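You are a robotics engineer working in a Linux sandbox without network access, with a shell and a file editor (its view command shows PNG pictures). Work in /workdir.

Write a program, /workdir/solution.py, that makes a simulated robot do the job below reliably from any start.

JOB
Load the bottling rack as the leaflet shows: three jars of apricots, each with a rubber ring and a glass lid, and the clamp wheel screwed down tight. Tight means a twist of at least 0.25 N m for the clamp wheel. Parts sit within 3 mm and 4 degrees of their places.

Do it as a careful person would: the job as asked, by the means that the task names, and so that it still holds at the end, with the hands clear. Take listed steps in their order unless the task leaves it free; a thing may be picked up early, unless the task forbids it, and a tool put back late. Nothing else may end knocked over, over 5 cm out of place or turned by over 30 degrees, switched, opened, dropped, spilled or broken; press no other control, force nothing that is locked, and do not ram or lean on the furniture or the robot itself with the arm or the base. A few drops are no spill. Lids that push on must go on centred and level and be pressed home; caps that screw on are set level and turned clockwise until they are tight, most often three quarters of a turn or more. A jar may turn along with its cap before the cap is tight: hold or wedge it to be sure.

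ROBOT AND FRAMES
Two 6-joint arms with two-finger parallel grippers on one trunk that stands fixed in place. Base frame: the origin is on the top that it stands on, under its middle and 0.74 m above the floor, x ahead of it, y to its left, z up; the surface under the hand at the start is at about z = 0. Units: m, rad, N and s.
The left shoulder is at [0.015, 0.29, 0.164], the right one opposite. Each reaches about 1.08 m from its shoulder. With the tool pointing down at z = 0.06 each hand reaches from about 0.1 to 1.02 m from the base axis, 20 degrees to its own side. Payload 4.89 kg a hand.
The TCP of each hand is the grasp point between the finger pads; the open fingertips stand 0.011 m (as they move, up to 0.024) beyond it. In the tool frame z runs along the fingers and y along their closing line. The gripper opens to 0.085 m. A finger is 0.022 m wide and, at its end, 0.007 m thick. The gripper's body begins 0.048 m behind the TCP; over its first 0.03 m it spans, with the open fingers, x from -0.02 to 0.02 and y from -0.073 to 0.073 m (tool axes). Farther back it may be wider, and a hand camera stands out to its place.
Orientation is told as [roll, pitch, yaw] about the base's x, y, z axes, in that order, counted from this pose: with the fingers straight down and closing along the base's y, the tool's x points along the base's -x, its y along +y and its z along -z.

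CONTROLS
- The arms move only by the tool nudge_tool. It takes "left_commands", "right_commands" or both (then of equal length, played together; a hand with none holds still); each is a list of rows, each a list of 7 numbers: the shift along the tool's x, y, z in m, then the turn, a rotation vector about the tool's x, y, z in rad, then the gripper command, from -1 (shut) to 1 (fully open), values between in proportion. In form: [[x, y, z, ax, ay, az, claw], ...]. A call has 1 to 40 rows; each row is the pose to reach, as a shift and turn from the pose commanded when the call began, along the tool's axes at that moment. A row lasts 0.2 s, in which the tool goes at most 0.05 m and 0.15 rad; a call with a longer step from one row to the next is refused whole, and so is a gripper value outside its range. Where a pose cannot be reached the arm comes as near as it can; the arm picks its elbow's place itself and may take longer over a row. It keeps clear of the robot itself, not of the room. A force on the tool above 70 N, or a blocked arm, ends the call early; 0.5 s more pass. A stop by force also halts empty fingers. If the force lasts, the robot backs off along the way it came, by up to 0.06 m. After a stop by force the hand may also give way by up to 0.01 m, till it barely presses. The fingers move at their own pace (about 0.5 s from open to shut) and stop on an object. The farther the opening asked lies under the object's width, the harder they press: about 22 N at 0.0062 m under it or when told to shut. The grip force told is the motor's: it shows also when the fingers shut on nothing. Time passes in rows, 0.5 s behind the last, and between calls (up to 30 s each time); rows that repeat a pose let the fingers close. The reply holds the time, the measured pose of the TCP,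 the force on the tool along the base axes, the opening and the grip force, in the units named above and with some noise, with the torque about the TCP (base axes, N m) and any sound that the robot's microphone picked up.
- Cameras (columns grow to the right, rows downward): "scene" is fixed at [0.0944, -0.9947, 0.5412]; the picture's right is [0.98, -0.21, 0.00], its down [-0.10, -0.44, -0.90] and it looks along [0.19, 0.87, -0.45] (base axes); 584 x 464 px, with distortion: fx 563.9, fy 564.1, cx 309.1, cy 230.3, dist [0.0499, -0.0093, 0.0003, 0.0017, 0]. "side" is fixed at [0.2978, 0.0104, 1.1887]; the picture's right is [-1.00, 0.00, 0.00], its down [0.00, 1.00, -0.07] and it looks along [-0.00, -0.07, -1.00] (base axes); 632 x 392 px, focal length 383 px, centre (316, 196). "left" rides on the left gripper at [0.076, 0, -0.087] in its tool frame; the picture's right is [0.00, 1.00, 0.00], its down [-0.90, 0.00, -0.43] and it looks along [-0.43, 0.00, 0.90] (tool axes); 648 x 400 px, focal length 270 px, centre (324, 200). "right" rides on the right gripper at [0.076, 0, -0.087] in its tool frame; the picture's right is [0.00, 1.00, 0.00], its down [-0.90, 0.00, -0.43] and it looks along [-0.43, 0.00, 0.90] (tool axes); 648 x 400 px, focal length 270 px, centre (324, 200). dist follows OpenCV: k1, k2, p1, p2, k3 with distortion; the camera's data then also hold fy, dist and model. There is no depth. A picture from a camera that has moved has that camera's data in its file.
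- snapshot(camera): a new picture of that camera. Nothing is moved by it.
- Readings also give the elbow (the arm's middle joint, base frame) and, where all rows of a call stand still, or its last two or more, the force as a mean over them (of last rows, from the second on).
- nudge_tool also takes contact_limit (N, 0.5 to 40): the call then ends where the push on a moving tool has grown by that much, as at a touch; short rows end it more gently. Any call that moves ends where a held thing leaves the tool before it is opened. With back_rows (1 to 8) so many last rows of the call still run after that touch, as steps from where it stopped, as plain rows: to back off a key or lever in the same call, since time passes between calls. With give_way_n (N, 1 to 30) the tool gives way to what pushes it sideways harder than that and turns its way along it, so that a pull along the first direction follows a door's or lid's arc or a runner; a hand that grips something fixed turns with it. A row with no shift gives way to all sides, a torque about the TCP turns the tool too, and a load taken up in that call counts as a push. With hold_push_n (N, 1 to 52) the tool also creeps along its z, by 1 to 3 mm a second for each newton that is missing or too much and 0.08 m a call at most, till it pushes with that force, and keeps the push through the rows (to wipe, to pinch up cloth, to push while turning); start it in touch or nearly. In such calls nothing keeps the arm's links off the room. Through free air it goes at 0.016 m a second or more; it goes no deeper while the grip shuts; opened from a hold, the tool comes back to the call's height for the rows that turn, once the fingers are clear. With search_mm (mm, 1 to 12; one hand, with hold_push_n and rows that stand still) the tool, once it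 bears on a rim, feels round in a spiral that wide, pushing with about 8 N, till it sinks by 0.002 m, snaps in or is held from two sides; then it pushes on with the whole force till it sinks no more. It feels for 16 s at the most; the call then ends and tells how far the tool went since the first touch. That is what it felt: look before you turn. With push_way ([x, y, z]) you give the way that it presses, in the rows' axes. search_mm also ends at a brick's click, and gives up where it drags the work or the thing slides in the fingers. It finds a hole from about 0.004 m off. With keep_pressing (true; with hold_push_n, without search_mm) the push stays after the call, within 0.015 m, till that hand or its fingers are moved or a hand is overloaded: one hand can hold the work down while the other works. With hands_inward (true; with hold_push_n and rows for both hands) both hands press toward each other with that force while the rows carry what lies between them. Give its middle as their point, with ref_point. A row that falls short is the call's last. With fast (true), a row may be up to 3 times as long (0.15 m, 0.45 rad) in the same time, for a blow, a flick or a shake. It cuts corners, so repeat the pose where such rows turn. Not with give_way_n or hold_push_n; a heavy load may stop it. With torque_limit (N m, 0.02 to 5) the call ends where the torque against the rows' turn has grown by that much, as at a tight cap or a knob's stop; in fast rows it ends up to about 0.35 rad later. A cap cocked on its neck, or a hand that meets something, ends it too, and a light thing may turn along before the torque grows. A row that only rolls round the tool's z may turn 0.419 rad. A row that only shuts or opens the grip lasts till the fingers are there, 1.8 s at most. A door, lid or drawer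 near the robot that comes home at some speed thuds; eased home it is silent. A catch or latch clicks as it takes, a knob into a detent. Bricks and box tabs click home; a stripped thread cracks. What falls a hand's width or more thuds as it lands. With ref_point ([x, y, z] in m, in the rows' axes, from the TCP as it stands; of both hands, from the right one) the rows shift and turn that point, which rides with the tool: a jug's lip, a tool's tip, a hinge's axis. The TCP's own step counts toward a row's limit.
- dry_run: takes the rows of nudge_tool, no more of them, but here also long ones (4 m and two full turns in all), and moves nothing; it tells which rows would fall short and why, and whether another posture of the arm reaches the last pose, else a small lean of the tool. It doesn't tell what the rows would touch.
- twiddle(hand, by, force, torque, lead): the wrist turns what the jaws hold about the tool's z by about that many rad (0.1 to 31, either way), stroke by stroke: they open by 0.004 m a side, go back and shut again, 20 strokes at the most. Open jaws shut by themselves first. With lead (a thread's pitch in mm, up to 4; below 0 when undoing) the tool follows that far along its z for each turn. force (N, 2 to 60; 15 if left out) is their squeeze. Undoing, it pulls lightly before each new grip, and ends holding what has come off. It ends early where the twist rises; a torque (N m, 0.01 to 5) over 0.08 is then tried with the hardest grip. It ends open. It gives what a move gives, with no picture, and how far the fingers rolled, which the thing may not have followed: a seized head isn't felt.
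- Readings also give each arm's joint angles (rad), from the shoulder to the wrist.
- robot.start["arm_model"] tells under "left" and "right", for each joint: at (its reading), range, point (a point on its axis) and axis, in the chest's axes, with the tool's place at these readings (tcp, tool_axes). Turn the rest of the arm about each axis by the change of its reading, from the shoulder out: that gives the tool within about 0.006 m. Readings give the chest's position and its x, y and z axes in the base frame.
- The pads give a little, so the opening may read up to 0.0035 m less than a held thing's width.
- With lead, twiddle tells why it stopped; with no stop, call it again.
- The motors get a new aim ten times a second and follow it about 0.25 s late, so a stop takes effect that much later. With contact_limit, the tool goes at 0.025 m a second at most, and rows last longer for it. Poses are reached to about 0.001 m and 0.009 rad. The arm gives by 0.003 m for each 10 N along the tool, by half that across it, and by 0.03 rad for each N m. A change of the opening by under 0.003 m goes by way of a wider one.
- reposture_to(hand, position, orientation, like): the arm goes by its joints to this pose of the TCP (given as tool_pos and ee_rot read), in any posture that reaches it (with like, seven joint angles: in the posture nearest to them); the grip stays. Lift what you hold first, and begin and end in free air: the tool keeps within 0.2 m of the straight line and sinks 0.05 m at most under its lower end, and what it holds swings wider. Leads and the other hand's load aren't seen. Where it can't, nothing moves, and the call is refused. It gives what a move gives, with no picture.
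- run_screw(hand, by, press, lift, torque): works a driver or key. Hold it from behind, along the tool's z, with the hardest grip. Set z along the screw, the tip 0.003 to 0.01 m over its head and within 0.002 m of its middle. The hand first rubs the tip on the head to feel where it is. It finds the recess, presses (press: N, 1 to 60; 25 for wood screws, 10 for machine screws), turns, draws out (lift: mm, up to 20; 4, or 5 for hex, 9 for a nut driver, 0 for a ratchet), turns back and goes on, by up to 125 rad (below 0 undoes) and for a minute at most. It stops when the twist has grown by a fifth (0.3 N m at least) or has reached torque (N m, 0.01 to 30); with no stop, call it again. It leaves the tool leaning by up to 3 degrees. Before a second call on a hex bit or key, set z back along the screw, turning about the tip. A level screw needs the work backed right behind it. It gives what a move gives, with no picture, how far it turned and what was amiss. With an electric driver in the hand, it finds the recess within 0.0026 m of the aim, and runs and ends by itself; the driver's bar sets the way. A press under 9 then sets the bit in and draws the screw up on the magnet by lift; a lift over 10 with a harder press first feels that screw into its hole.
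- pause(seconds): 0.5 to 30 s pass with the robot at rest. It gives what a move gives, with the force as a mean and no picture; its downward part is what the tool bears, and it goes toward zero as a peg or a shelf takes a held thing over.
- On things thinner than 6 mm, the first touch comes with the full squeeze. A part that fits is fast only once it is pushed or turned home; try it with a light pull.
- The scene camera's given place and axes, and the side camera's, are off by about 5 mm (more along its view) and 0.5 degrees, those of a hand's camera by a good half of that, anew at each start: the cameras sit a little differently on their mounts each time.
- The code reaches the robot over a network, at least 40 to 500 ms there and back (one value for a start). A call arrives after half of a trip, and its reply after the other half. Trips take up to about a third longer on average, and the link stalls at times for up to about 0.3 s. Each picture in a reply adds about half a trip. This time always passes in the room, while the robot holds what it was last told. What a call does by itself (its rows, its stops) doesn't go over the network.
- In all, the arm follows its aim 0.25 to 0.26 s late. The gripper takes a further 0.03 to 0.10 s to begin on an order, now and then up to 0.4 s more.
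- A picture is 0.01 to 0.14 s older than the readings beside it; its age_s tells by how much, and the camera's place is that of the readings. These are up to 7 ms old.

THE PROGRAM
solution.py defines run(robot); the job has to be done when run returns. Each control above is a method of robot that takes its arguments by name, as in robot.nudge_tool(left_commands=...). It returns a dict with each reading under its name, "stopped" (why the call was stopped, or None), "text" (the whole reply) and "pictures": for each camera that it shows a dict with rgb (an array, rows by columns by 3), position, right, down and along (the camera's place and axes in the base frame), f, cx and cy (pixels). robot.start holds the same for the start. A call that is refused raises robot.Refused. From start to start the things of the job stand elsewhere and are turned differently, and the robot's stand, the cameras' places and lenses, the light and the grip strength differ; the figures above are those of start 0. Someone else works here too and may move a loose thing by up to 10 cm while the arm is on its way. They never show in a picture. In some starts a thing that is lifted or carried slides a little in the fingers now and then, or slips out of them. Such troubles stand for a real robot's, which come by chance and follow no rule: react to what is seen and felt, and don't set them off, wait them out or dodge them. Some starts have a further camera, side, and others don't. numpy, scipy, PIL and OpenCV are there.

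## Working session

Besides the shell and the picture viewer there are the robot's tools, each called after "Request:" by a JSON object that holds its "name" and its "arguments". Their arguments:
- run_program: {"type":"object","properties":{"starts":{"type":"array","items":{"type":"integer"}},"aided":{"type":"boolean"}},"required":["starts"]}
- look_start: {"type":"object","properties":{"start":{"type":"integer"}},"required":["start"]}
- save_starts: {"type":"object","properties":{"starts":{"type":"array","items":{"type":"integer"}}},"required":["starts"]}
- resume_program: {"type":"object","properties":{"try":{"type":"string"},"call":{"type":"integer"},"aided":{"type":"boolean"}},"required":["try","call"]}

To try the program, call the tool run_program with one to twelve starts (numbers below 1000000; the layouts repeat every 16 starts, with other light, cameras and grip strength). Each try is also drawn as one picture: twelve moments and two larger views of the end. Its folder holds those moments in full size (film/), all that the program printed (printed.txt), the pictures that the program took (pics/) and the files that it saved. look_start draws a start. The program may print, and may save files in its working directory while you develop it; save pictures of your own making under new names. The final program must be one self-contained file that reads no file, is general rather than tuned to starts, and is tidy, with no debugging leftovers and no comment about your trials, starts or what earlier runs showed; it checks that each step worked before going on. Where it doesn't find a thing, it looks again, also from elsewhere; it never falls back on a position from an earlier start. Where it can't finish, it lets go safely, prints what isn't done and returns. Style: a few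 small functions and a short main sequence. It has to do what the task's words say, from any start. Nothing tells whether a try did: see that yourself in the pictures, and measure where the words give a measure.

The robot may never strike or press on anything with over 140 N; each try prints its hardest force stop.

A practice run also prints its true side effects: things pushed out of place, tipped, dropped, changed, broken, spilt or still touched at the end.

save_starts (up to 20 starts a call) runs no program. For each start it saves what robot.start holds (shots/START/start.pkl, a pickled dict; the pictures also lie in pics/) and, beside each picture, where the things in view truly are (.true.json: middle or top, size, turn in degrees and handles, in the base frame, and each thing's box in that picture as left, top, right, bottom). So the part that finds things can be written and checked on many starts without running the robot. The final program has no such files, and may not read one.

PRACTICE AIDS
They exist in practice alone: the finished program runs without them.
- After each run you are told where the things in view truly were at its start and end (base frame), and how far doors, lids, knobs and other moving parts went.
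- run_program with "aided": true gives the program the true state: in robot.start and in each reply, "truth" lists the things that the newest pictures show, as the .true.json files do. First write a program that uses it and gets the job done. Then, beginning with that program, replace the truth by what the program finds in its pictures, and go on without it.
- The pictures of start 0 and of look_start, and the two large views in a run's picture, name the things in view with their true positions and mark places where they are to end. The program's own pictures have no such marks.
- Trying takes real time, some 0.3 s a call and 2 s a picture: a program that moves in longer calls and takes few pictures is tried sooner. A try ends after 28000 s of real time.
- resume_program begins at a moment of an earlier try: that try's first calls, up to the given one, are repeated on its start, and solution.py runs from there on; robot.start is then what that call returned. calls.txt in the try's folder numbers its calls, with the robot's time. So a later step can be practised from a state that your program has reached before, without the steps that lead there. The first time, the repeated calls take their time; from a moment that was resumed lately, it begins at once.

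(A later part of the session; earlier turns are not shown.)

Request:
{"name": "run_program", "arguments": {"starts": [0,1,3,7,12,14], "aided": true}}

```text
start 0: the program ran to its end; ended at 374 s after 209 calls; force stops 1, the hardest at 70 N; side effects: none; picture: runs/013_start0/film.png
truly, at the start (base frame, m): iron jar stand middle [0.346, 0.005, 0.05], turned -101.0 degrees; jar of apricots middle [0.297, -0.167, 0.034], turned -14.0 degrees; rubber ring middle [0.294, -0.272, 0.019], turned -115.0 degrees; glass lid middle [0.425, -0.404, 0.007], turned 126.0 degrees; jar of apricots middle [0.368, 0.347, 0.034], turned -65.0 degrees; rubber ring middle [0.258, -0.349, 0.019], turned -115.0 degrees; glass lid middle [0.433, -0.223, 0.007], turned -95.0 degrees; jar of apricots middle [0.158, 0.081, 0.034], turned 5.0 degrees; rubber ring middle [0.221, -0.426, 0.019], turned -115.0 degrees; glass lid middle [0.452, -0.503, 0.007], turned 159.0 degrees; clamp wheel middle [0.185, 0.23, 0.018], turned -99.0 degrees; leaflet middle [0.633, -0.155, 0.133], turned -85.0 degrees
truly, at the end (base frame, m): iron jar stand middle [0.346, 0.005, 0.05], turned -101.0 degrees; jar of apricots middle [0.313, -0.034, 0.04], turned -70.0 degrees; rubber ring middle [0.286, -0.266, 0.018], turned -107.0 degrees; glass lid middle [0.425, -0.404, 0.007], turned 126.0 degrees; jar of apricots middle [0.397, -0.004, 0.04], turned -106.0 degrees; rubber ring middle [0.258, -0.349, 0.019], turned -115.0 degrees; glass lid middle [0.433, -0.223, 0.007], turned -95.0 degrees; jar of apricots middle [0.329, 0.054, 0.04], turned 144.0 degrees; rubber ring middle [0.221, -0.425, 0.019], turned -115.0 degrees; glass lid middle [0.452, -0.503, 0.007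], turned 159.0 degrees; clamp wheel middle [0.185, 0.23, 0.018], turned -99.0 degrees; ring rest middle [0.257, -0.349, 0.009], turned -115.0 degrees; leaflet middle [0.633, -0.155, 0.133], turned -85.0 degrees
Stopped: no ring could be fetched and seated. Not done: ring 1, ring 2, ring 3, lid 1, lid 2, lid 3, wheel 1, tightening the wheel.

start 1: the program ran to its end; ended at 416 s after 281 calls; force stops 0; side effects: none; picture: runs/013_start1/film.png
truly, at the start (base frame, m): iron jar stand middle [0.36, -0.026, 0.05], turned -88.0 degrees; jar of apricots middle [0.28, 0.123, 0.034], turned -118.0 degrees; rubber ring middle [0.177, -0.185, 0.019], turned -73.0 degrees; glass lid middle [0.437, -0.255, 0.007], turned 176.0 degrees; jar of apricots middle [0.165, 0.04, 0.034], turned 85.0 degrees; rubber ring middle [0.201, -0.266, 0.019], turned -73.0 degrees; glass lid middle [0.21, -0.069, 0.007], turned 163.0 degrees; jar of apricots middle [0.262, 0.333, 0.034], turned 74.0 degrees; rubber ring middle [0.225, -0.348, 0.019], turned -73.0 degrees; glass lid middle [0.333, -0.206, 0.007], turned 162.0 degrees; clamp wheel middle [0.397, 0.286, 0.018], turned -163.0 degrees; leaflet middle [0.641, 0.065, 0.133], turned -95.0 degrees
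truly, at the end (base frame, m): iron jar stand middle [0.36, -0.026, 0.05], turned -88.0 degrees; jar of apricots middle [0.333, 0.018, 0.04], turned -71.0 degrees; rubber ring middle [0.41, -0.025, 0.068], turned -31.0 degrees; glass lid middle [0.437, -0.255, 0.007], turned 176.0 degrees; jar of apricots middle [0.411, -0.025, 0.04], turned 57.0 degrees; rubber ring middle [0.318, -0.034, 0.03], turned -103.0 degrees; glass lid middle [0.21, -0.069, 0.007], turned 163.0 degrees; jar of apricots middle [0.336, -0.072, 0.04], turned -90.0 degrees; rubber ring middle [0.208, -0.353, 0.015], turned -69.0 degrees; glass lid middle [0.333, -0.206, 0.007], turned 162.0 degrees; clamp wheel middle [0.397, 0.286, 0.018], turned -163.0 degrees; ring rest middle [0.201, -0.266, 0.009], turned -73.0 degrees
Stopped: no ring could be fetched and seated. Not done: ring 2, ring 3, lid 1, lid 2, lid 3, wheel 1, tightening the wheel.

start 3: the program ran to its end; ended at 503 s after 268 calls; force stops 1, the hardest at 70 N; side effects: none; picture: runs/013_start3/film.png
truly, at the start (base frame, m): iron jar stand middle [0.259, 0.197, 0.05], turned 11.0 degrees; jar of apricots middle [0.064, 0.558, 0.034], turned -1.0 degrees; rubber ring middle [0.263, 0.02, 0.019], turned -97.0 degrees; glass lid middle [0.366, -0.086, 0.007], turned 178.0 degrees; jar of apricots middle [0.229, 0.397, 0.034], turned 61.0 degrees; rubber ring middle [0.253, -0.065, 0.019], turned -97.0 degrees; glass lid middle [0.446, -0.244, 0.007], turned 37.0 degrees; jar of apricots middle [0.223, 0.641, 0.034], turned 12.0 degrees; rubber ring middle [0.243, -0.149, 0.019], turned -97.0 degrees; glass lid middle [0.424, -0.007, 0.007], turned -98.0 degrees; clamp wheel middle [0.391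, 0.403, 0.018], turned -180.0 degrees; leaflet middle [0.632, 0.145, 0.133], turned -94.0 degrees; ring rest middle [0.253, -0.065, 0.009], turned -97.0 degrees
truly, at the end (base frame, m): iron jar stand middle [0.259, 0.197, 0.05], turned 11.0 degrees; jar of apricots middle [0.219, 0.162, 0.04], turned 174.0 degrees; rubber ring middle [0.243, 0.015, 0.015], turned -91.0 degrees; glass lid middle [0.366, -0.086, 0.007], turned 178.0 degrees; jar of apricots middle [0.249, 0.248, 0.04], turned 103.0 degrees; rubber ring middle [0.272, -0.065, 0.019], turned -86.0 degrees; glass lid middle [0.446, -0.244, 0.007], turned 37.0 degrees; jar of apricots middle [0.308, 0.18, 0.04], turned -98.0 degrees; rubber ring middle [0.275, -0.152, 0.018], turned -82.0 degrees; glass lid middle [0.424, -0.007, 0.007], turned -98.0 degrees; clamp wheel middle [0.391, 0.403, 0.018], turned -180.0 degrees; ring rest middle [0.274, -0.064, 0.009], turned -83.0 degrees
Stopped: no ring could be fetched and seated. Not done: ring 1, ring 2, ring 3, lid 1, lid 2, lid 3, wheel 1, tightening the wheel.

start 7: the program ran to its end; ended at 707 s after 367 calls; force stops 1, the hardest at 70 N; side effects: none; picture: runs/013_start7/film.png
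truly, at the start (base frame, m): iron jar stand middle [0.291, -0.034, 0.05], turned -87.0 degrees; jar of apricots middle [0.254, 0.155, 0.034], turned 64.0 degrees; rubber ring middle [0.261, -0.215, 0.019], turned -86.0 degrees; glass lid middle [0.457, -0.036, 0.007], turned 24.0 degrees; jar of apricots middle [0.386, 0.351, 0.034], turned -90.0 degrees; rubber ring middle [0.268, -0.3, 0.019], turned -86.0 degrees; glass lid middle [0.459, -0.225, 0.007], turned 175.0 degrees; jar of apricots middle [0.237, 0.237, 0.034], turned 92.0 degrees; rubber ring middle [0.274, -0.385, 0.019], turned -86.0 degrees; glass lid middle [0.178, -0.427, 0.007], turned -84.0 degrees; clamp wheel middle [0.437, 0.174, 0.018], turned 171.0 degrees; leaflet middle [0.647, 0.051, 0.133], turned -94.0 degrees; ring rest middle [0.268, -0.3, 0.009], turned -86.0 degrees
truly, at the end (base frame, m): iron jar stand middle [0.291, -0.033, 0.05], turned -87.0 degrees; jar of apricots middle [0.342, -0.03, 0.04], turned 36.0 degrees; rubber ring middle [0.343, -0.031, 0.067], turned -146.0 degrees; glass lid middle [0.342, -0.032, 0.076], turned 41.0 degrees; jar of apricots middle [0.266, -0.078, 0.04], turned 121.0 degrees; rubber ring middle [0.263, 0.012, 0.067], turned -60.0 degrees; glass lid middle [0.263, 0.012, 0.076], turned 178.0 degrees; jar of apricots middle [0.262, 0.011, 0.04], turned 139.0 degrees; rubber ring middle [0.266, -0.078, 0.067], turned -112.0 degrees; glass lid middle [0.266, -0.079, 0.076], turned -171.0 degrees; clamp wheel middle [0.291, -0.033, 0.101], turned 116.0 degrees; ring rest middle [0.265, -0.301, 0.009], turned -86.0 degrees; leaflet middle [0.647, 0.051, 0.133], turned -94.0 degrees
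The rack is loaded and the wheel is tight.

start 12: the program ran to its end; ended at 353 s after 237 calls; force stops 0; side effects: none; picture: runs/013_start12/film.png
truly, at the start (base frame, m): iron jar stand middle [0.261, -0.032, 0.05], turned 85.0 degrees; jar of apricots middle [0.448, -0.06, 0.034], turned 22.0 degrees; rubber ring middle [0.261, -0.197, 0.019], turned -94.0 degrees; glass lid middle [0.11, -0.176, 0.007], turned -145.0 degrees; jar of apricots middle [0.15, 0.179, 0.034], turned -132.0 degrees; rubber ring middle [0.255, -0.282, 0.019], turned -94.0 degrees; glass lid middle [0.415, -0.359, 0.007], turned -11.0 degrees; jar of apricots middle [0.151, 0.325, 0.034], turned -30.0 degrees; rubber ring middle [0.25, -0.367, 0.019], turned -94.0 degrees; glass lid middle [0.387, -0.442, 0.007], turned 4.0 degrees; clamp wheel middle [0.387, 0.212, 0.018], turned -107.0 degrees; leaflet middle [0.613, -0.107, 0.133], turned -94.0 degrees; ring rest middle [0.255, -0.282, 0.009], turned -94.0 degrees
truly, at the end (base frame, m): iron jar stand middle [0.261, -0.032, 0.05], turned 85.0 degrees; jar of apricots middle [0.291, 0.01, 0.04], turned 46.0 degrees; rubber ring middle [0.278, -0.201, 0.015], turned -99.0 degrees; glass lid middle [0.11, -0.176, 0.007], turned -145.0 degrees; jar of apricots middle [0.21, -0.028, 0.04], turned -31.0 degrees; rubber ring middle [0.244, -0.28, 0.019], turned -101.0 degrees; glass lid middle [0.415, -0.359, 0.007], turned -11.0 degrees; jar of apricots middle [0.283, -0.079, 0.04], turned -36.0 degrees; rubber ring middle [0.23, -0.364, 0.019], turned -95.0 degrees; glass lid middle [0.387, -0.442, 0.007], turned 4.0 degrees; clamp wheel middle [0.387, 0.212, 0.018], turned -107.0 degrees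; ring rest middle [0.246, -0.28, 0.009], turned -100.0 degrees; leaflet middle [0.613, -0.107, 0.133], turned -94.0 degrees
Stopped: no ring could be fetched and seated. Not done: ring 1, ring 2, ring 3, lid 1, lid 2, lid 3, wheel 1, tightening the wheel.

start 14: the program ran to its end; ended at 799 s after 413 calls; force stops 0; side effects: none; picture: runs/013_start14/film.png
truly, at the start (base frame, m): iron jar stand middle [0.264, -0.018, 0.05], turned 5.0 degrees; jar of apricots middle [0.208, 0.22, 0.034], turned 139.0 degrees; rubber ring middle [0.234, -0.216, 0.019], turned -113.0 degrees; glass lid middle [0.43, -0.118, 0.007], turned 42.0 degrees; jar of apricots middle [0.301, 0.336, 0.034], turned 129.0 degrees; rubber ring middle [0.201, -0.295, 0.019], turned -113.0 degrees; glass lid middle [0.434, 0.117, 0.007], turned 39.0 degrees; jar of apricots middle [0.095, 0.295, 0.034], turned 173.0 degrees; rubber ring middle [0.168, -0.373, 0.019], turned -113.0 degrees; glass lid middle [0.347, -0.428, 0.007], turned -32.0 degrees; clamp wheel middle [0.49, 0.253, 0.018], turned -174.0 degrees; leaflet middle [0.635, -0.109, 0.133], turned -88.0 degrees
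truly, at the end (base frame, m): iron jar stand middle [0.262, -0.018, 0.05], turned 5.0 degrees; jar of apricots middle [0.309, -0.04, 0.04], turned 85.0 degrees; rubber ring middle [0.31, -0.041, 0.067], turned -52.0 degrees; glass lid middle [0.258, 0.033, 0.076], turned -166.0 degrees; jar of apricots middle [0.257, 0.033, 0.04], turned 149.0 degrees; rubber ring middle [0.258, 0.033, 0.067], turned 62.0 degrees; glass lid middle [0.309, -0.041, 0.076], turned 11.0 degrees; jar of apricots middle [0.22, -0.047, 0.04], turned 147.0 degrees; rubber ring middle [0.22, -0.047, 0.067], turned 98.0 degrees; glass lid middle [0.22, -0.048, 0.076], turned -166.0 degrees; clamp wheel middle [0.262, -0.018, 0.101], turned 135.0 degrees; ring rest middle [0.201, -0.295, 0.009], turned -113.0 degrees
The rack is loaded and the wheel is tight.
```

```bash
cd /workdir; for s in 0 3 7; do echo "## $s"; grep -n -i "force\b\|leant\|70" runs/013_start$s/trace.txt | grep -v "changed by\|\[[0-9]*\] \|plan_pick\|survey" | grep "move" | cut -c1-220 | head -5; done; sed -n '/== ring 0/,$p' runs/013_start0/trace.txt | cut -c1-190 | head -24; echo;  sed -n '/== ring 0/,$p' runs/013_start12/trace.txt | cut -c1-190 | head -16
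```

```text
## 0
38:  241   move grip left at 295.0 -271.7 41.0 off 0.8 0.7 3.2 F [0.8, -0.9, -0.1] Tz -0.01 w 0.0 the force on the tool passed its limit a ['stops so far: 1, the hardest at 70 N']
39:  243   move grip left at 295.1 -271.8 41.3 off 0.1 -0.1 0.3 F [0.0, 0.8, -0.4] Tz 0.02 w 0.07  ['stops so far: 1, the hardest at 70 N']
40:  245   move let_go left at 295.0 -272.0 126.3 off -0.0 -0.3 -0.7 F [-0.1, 0.2, 1.1] Tz 0.01 w 0.07  ['stops so far: 1, the hardest at 70 N']
41:  247   move grip left at 295.0 -271.9 126.2 off -0.0 -0.1 -0.6 F [-0.3, 0.8, 0.6] Tz -0.01 w 0.0846  ['stops so far: 1, the hardest at 70 N']
44:  250   move travel left at 294.0 -271.7 127.4 off -0.0 0.3 0.4 F [-0.6, -0.8, -0.6] Tz -0.04 w 0.0846  ['stops so far: 1, the hardest at 70 N']
## 3
51:  348   move grip left at 263.0 18.6 41.2 off 0.3 -0.7 3.2 F [1.1, -0.1, 0.4] Tz -0.01 w 0.0079 the force on the tool passed its limit a ['stops so far: 1, the hardest at 70 N']
52:  350   move grip left at 263.0 18.6 41.2 off 0.0 0.0 0.0 F [0.0, 0.2, 0.1] Tz 0.0 w 0.0698  ['stops so far: 1, the hardest at 70 N']
53:  352   move let_go left at 262.9 18.7 126.5 off -0.1 0.1 -0.5 F [-0.3, 0.5, -0.3] Tz -0.01 w 0.0698  ['stops so far: 1, the hardest at 70 N']
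54:  354   move grip left at 262.9 18.6 126.4 off -0.1 -0.0 -0.5 F [0.0, -0.3, -0.2] Tz -0.03 w 0.0847  ['stops so far: 1, the hardest at 70 N']
57:  356   move travel left at 261.5 21.5 127.1 off -0.5 1.5 0.1 F [-0.1, 0.5, -0.1] Tz 0.01 w 0.0847  ['stops so far: 1, the hardest at 70 N']
## 7
43:  206   move grip right at 261.5 -215.4 40.8 off -0.1 0.1 3.0 F [-0.1, -0.6, 5.1] Tz 0.07 w 0.0 the force on the tool passed its limit a ['stops so far: 1, the hardest at 70 N']
44:  208   move grip right at 261.7 -215.6 41.7 off 0.2 -0.2 0.9 F [-0.1, -0.8, 0.3] Tz -0.01 w 0.0706  ['stops so far: 1, the hardest at 70 N']
45:  209   move let_go right at 261.2 -215.6 127.4 off -0.4 -0.1 0.4 F [0.8, 0.0, 1.1] Tz -0.01 w 0.0706  ['stops so far: 1, the hardest at 70 N']
46:  211   move grip right at 261.2 -215.6 127.3 off -0.3 -0.1 0.2 F [0.7, -0.1, 0.2] Tz 0.0 w 0.0855  ['stops so far: 1, the hardest at 70 N']
49:  214   move travel right at 261.8 -217.1 127.7 off -0.2 -1.1 0.7 F [-0.1, 0.7, 0.5] Tz -0.04 w 0.0855  ['stops so far: 1, the hardest at 70 N']
  225 == ring 0
  225 plan_pick left [ 0.73 -1.24  0.04 -0.57  0.  ] at 294.0 -272.0 37.7
  229   [23] pick ring q 0.84 at 294.2 -272.4 17.5 d 0.4 0.3 0.0 tilt 0.0 | err 0.2 -0.4 0.0 ttilt 0
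  239   [24] pick ring q 0.57 at 294.2 -272.2 17.5 d -0.3 -0.1 0.0 tilt 0.0 | err 0.2 -0.2 0.0 ttilt 0
  241   move grip left at 295.0 -271.7 41.0 off 0.8 0.7 3.2 F [0.8, -0.9, -0.1] Tz -0.01 w 0.0 the force on the tool passed its limit a ['stops so far: 1, the hardest at 70 N']
  243   move grip left at 295.1 -271.8 41.3 off 0.1 -0.1 0.3 F [0.0, 0.8, -0.4] Tz 0.02 w 0.07  ['stops so far: 1, the hardest at 70 N']
  245   move let_go left at 295.0 -272.0 126.3 off -0.0 -0.3 -0.7 F [-0.1, 0.2, 1.1] Tz 0.01 w 0.07  ['stops so far: 1, the hardest at 70 N']
  247   move grip left at 295.0 -271.9 126.2 off -0.0 -0.1 -0.6 F [-0.3, 0.8, 0.6] Tz -0.01 w 0.0846  ['stops so far: 1, the hardest at 70 N']
  247 pick FAILED
  247 plan_pick left [ 0.73 -1.24  0.04 -0.69  0.  ] at 294.0 -272.0 37.7
  250   move travel left at 294.0 -271.7 127.4 off -0.0 0.3 0.4 F [-0.6, -0.8, -0.6] Tz -0.04 w 0.0846  ['stops so far: 1, the hardest at 70 N']
  250   [25] pick ring q 0.43 at 284.6 -266.4 17.5 d 0.7 -1.3 0.0 tilt 0.0 | err -1.4 -0.4 1.0 ttilt 20
  252   move settle left at 284.0 -266.8 128.3 off -0.6 -0.4 1.3 F [0.6, 0.6, -1.0] Tz 0.0 w 0.0701  ['stops so far: 1, the hardest at 70 N']
  253   move settle left at 285.1 -267.0 127.1 off 0.5 -0.6 0.1 F [0.6, -0.2, 0.3] Tz 0.02 w 0.0701  ['stops so far: 1, the hardest at 70 N']
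  254   move settle left at 283.9 -266.8 127.2 off -0.7 -0.4 0.2 F [-0.9, -0.5, 0.4] Tz -0.03 w 0.0701  ['stops so far: 1, the hardest at 70 N']
  256   move settle left at 285.1 -266.9 127.2 off 0.5 -0.5 0.2 F [-0.2, 0.2, -0.2] Tz -0.04 w 0.0701  ['stops so far: 1, the hardest at 70 N']
  260   move pick left at 284.7 -266.4 38.0 off 0.1 0.0 0.3 F [0.1, -0.7, -0.1] Tz 0.01 w 0.0701  ['stops so far: 1, the hardest at 70 N']
  261   move settle left at 284.7 -266.4 38.0 off 0.1 0.0 0.3 F [0.5, -0.6, -0.3] Tz 0.01 w 0.0701  ['stops so far: 1, the hardest at 70 N']
  261   [26] pick ring q 0.21 at 283.9 -265.8 17.5 d -0.5 -0.8 0.0 tilt 0.0 | err -2.1 0.2 1.0 ttilt 20
  263   move grip left at 284.7 -266.4 38.0 off 0.0 0.0 0.2 F [-0.5, -0.1, 0.3] Tz 0.01 w 0.0701  ['stops so far: 1, the hardest at 70 N']
  265   move let_go left at 284.5 -266.3 126.6 off -0.2 0.1 -0.4 F [-0.3, -0.4, 0.4] Tz -0.01 w 0.0701  ['stops so far: 1, the hardest at 70 N']
  267   move grip left at 284.5 -266.4 126.7 off -0.1 -0.0 -0.2 F [-0.2, 0.3, 0.1] Tz 0.02 w 0.0847  ['stops so far: 1, the hardest at 70 N']
  267 pick FAILED
  267 plan_pick left [ 0.72 -1.25  0.04 -0.57  0.  ] at 286.0 -266.0 37.7

  207 == ring 0
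  207 plan_pick right [0.3  0.84 0.04 1.01 0.  ] at 262.0 -194.0 37.7
  214   [24] pick ring q 0.83 at 260.5 -196.8 17.5 d -0.7 -0.6 0.0 tilt 0.0 | err -0.5 0.2 0.0 ttilt 0
  225   [25] pick ring q 0.57 at 260.6 -197.3 17.5 d -0.5 -0.2 0.0 tilt 0.0 | err -0.4 -0.3 0.0 ttilt 0
  226   move grip right at 260.1 -196.4 37.6 off -0.3 0.3 -0.3 F [0.1, -0.6, 0.2] Tz 0.0 w 0.018 the held thing left the tool; the comman 
  232 pick FAILED
  232 plan_pick right [0.3  0.84 0.04 0.85 0.  ] at 260.0 -196.0 37.7
  235   [26] pick ring q 0.43 at 279.4 -200.5 17.5 d 1.9 -0.8 0.0 tilt 0.0 | err 1.4 0.5 4.0 ttilt 20
  244   [27] pick ring q 0.20 at 279.5 -200.1 17.5 d 0.4 0.0 0.0 tilt 0.0 | err 1.5 0.9 4.0 ttilt 20
  249 pick FAILED
  249 plan_pick right [0.31 0.79 0.04 0.51 0.  ] at 278.0 -202.0 37.7
  252   [28] pick ring q 0.43 at 279.9 -200.2 17.5 d 2.4 -3.1 0.0 tilt 0.0 | err 1.9 0.8 4.0 ttilt 20
  264   [29] pick ring q 0.20 at 280.2 -200.1 17.5 d 0.3 -0.2 0.0 tilt 0.0 | err 2.2 0.9 4.0 ttilt 20
  269 pick FAILED
  269 plan_pick right [0.31 0.79 0.04 0.55 0.  ] at 276.0 -200.0 37.7
  272   [30] pick ring q 0.43 at 279.5 -200.1 17.5 d 3.7 -1.5 0.0 tilt 0.0 | err 1.5 0.9 4.0 ttilt 20
```

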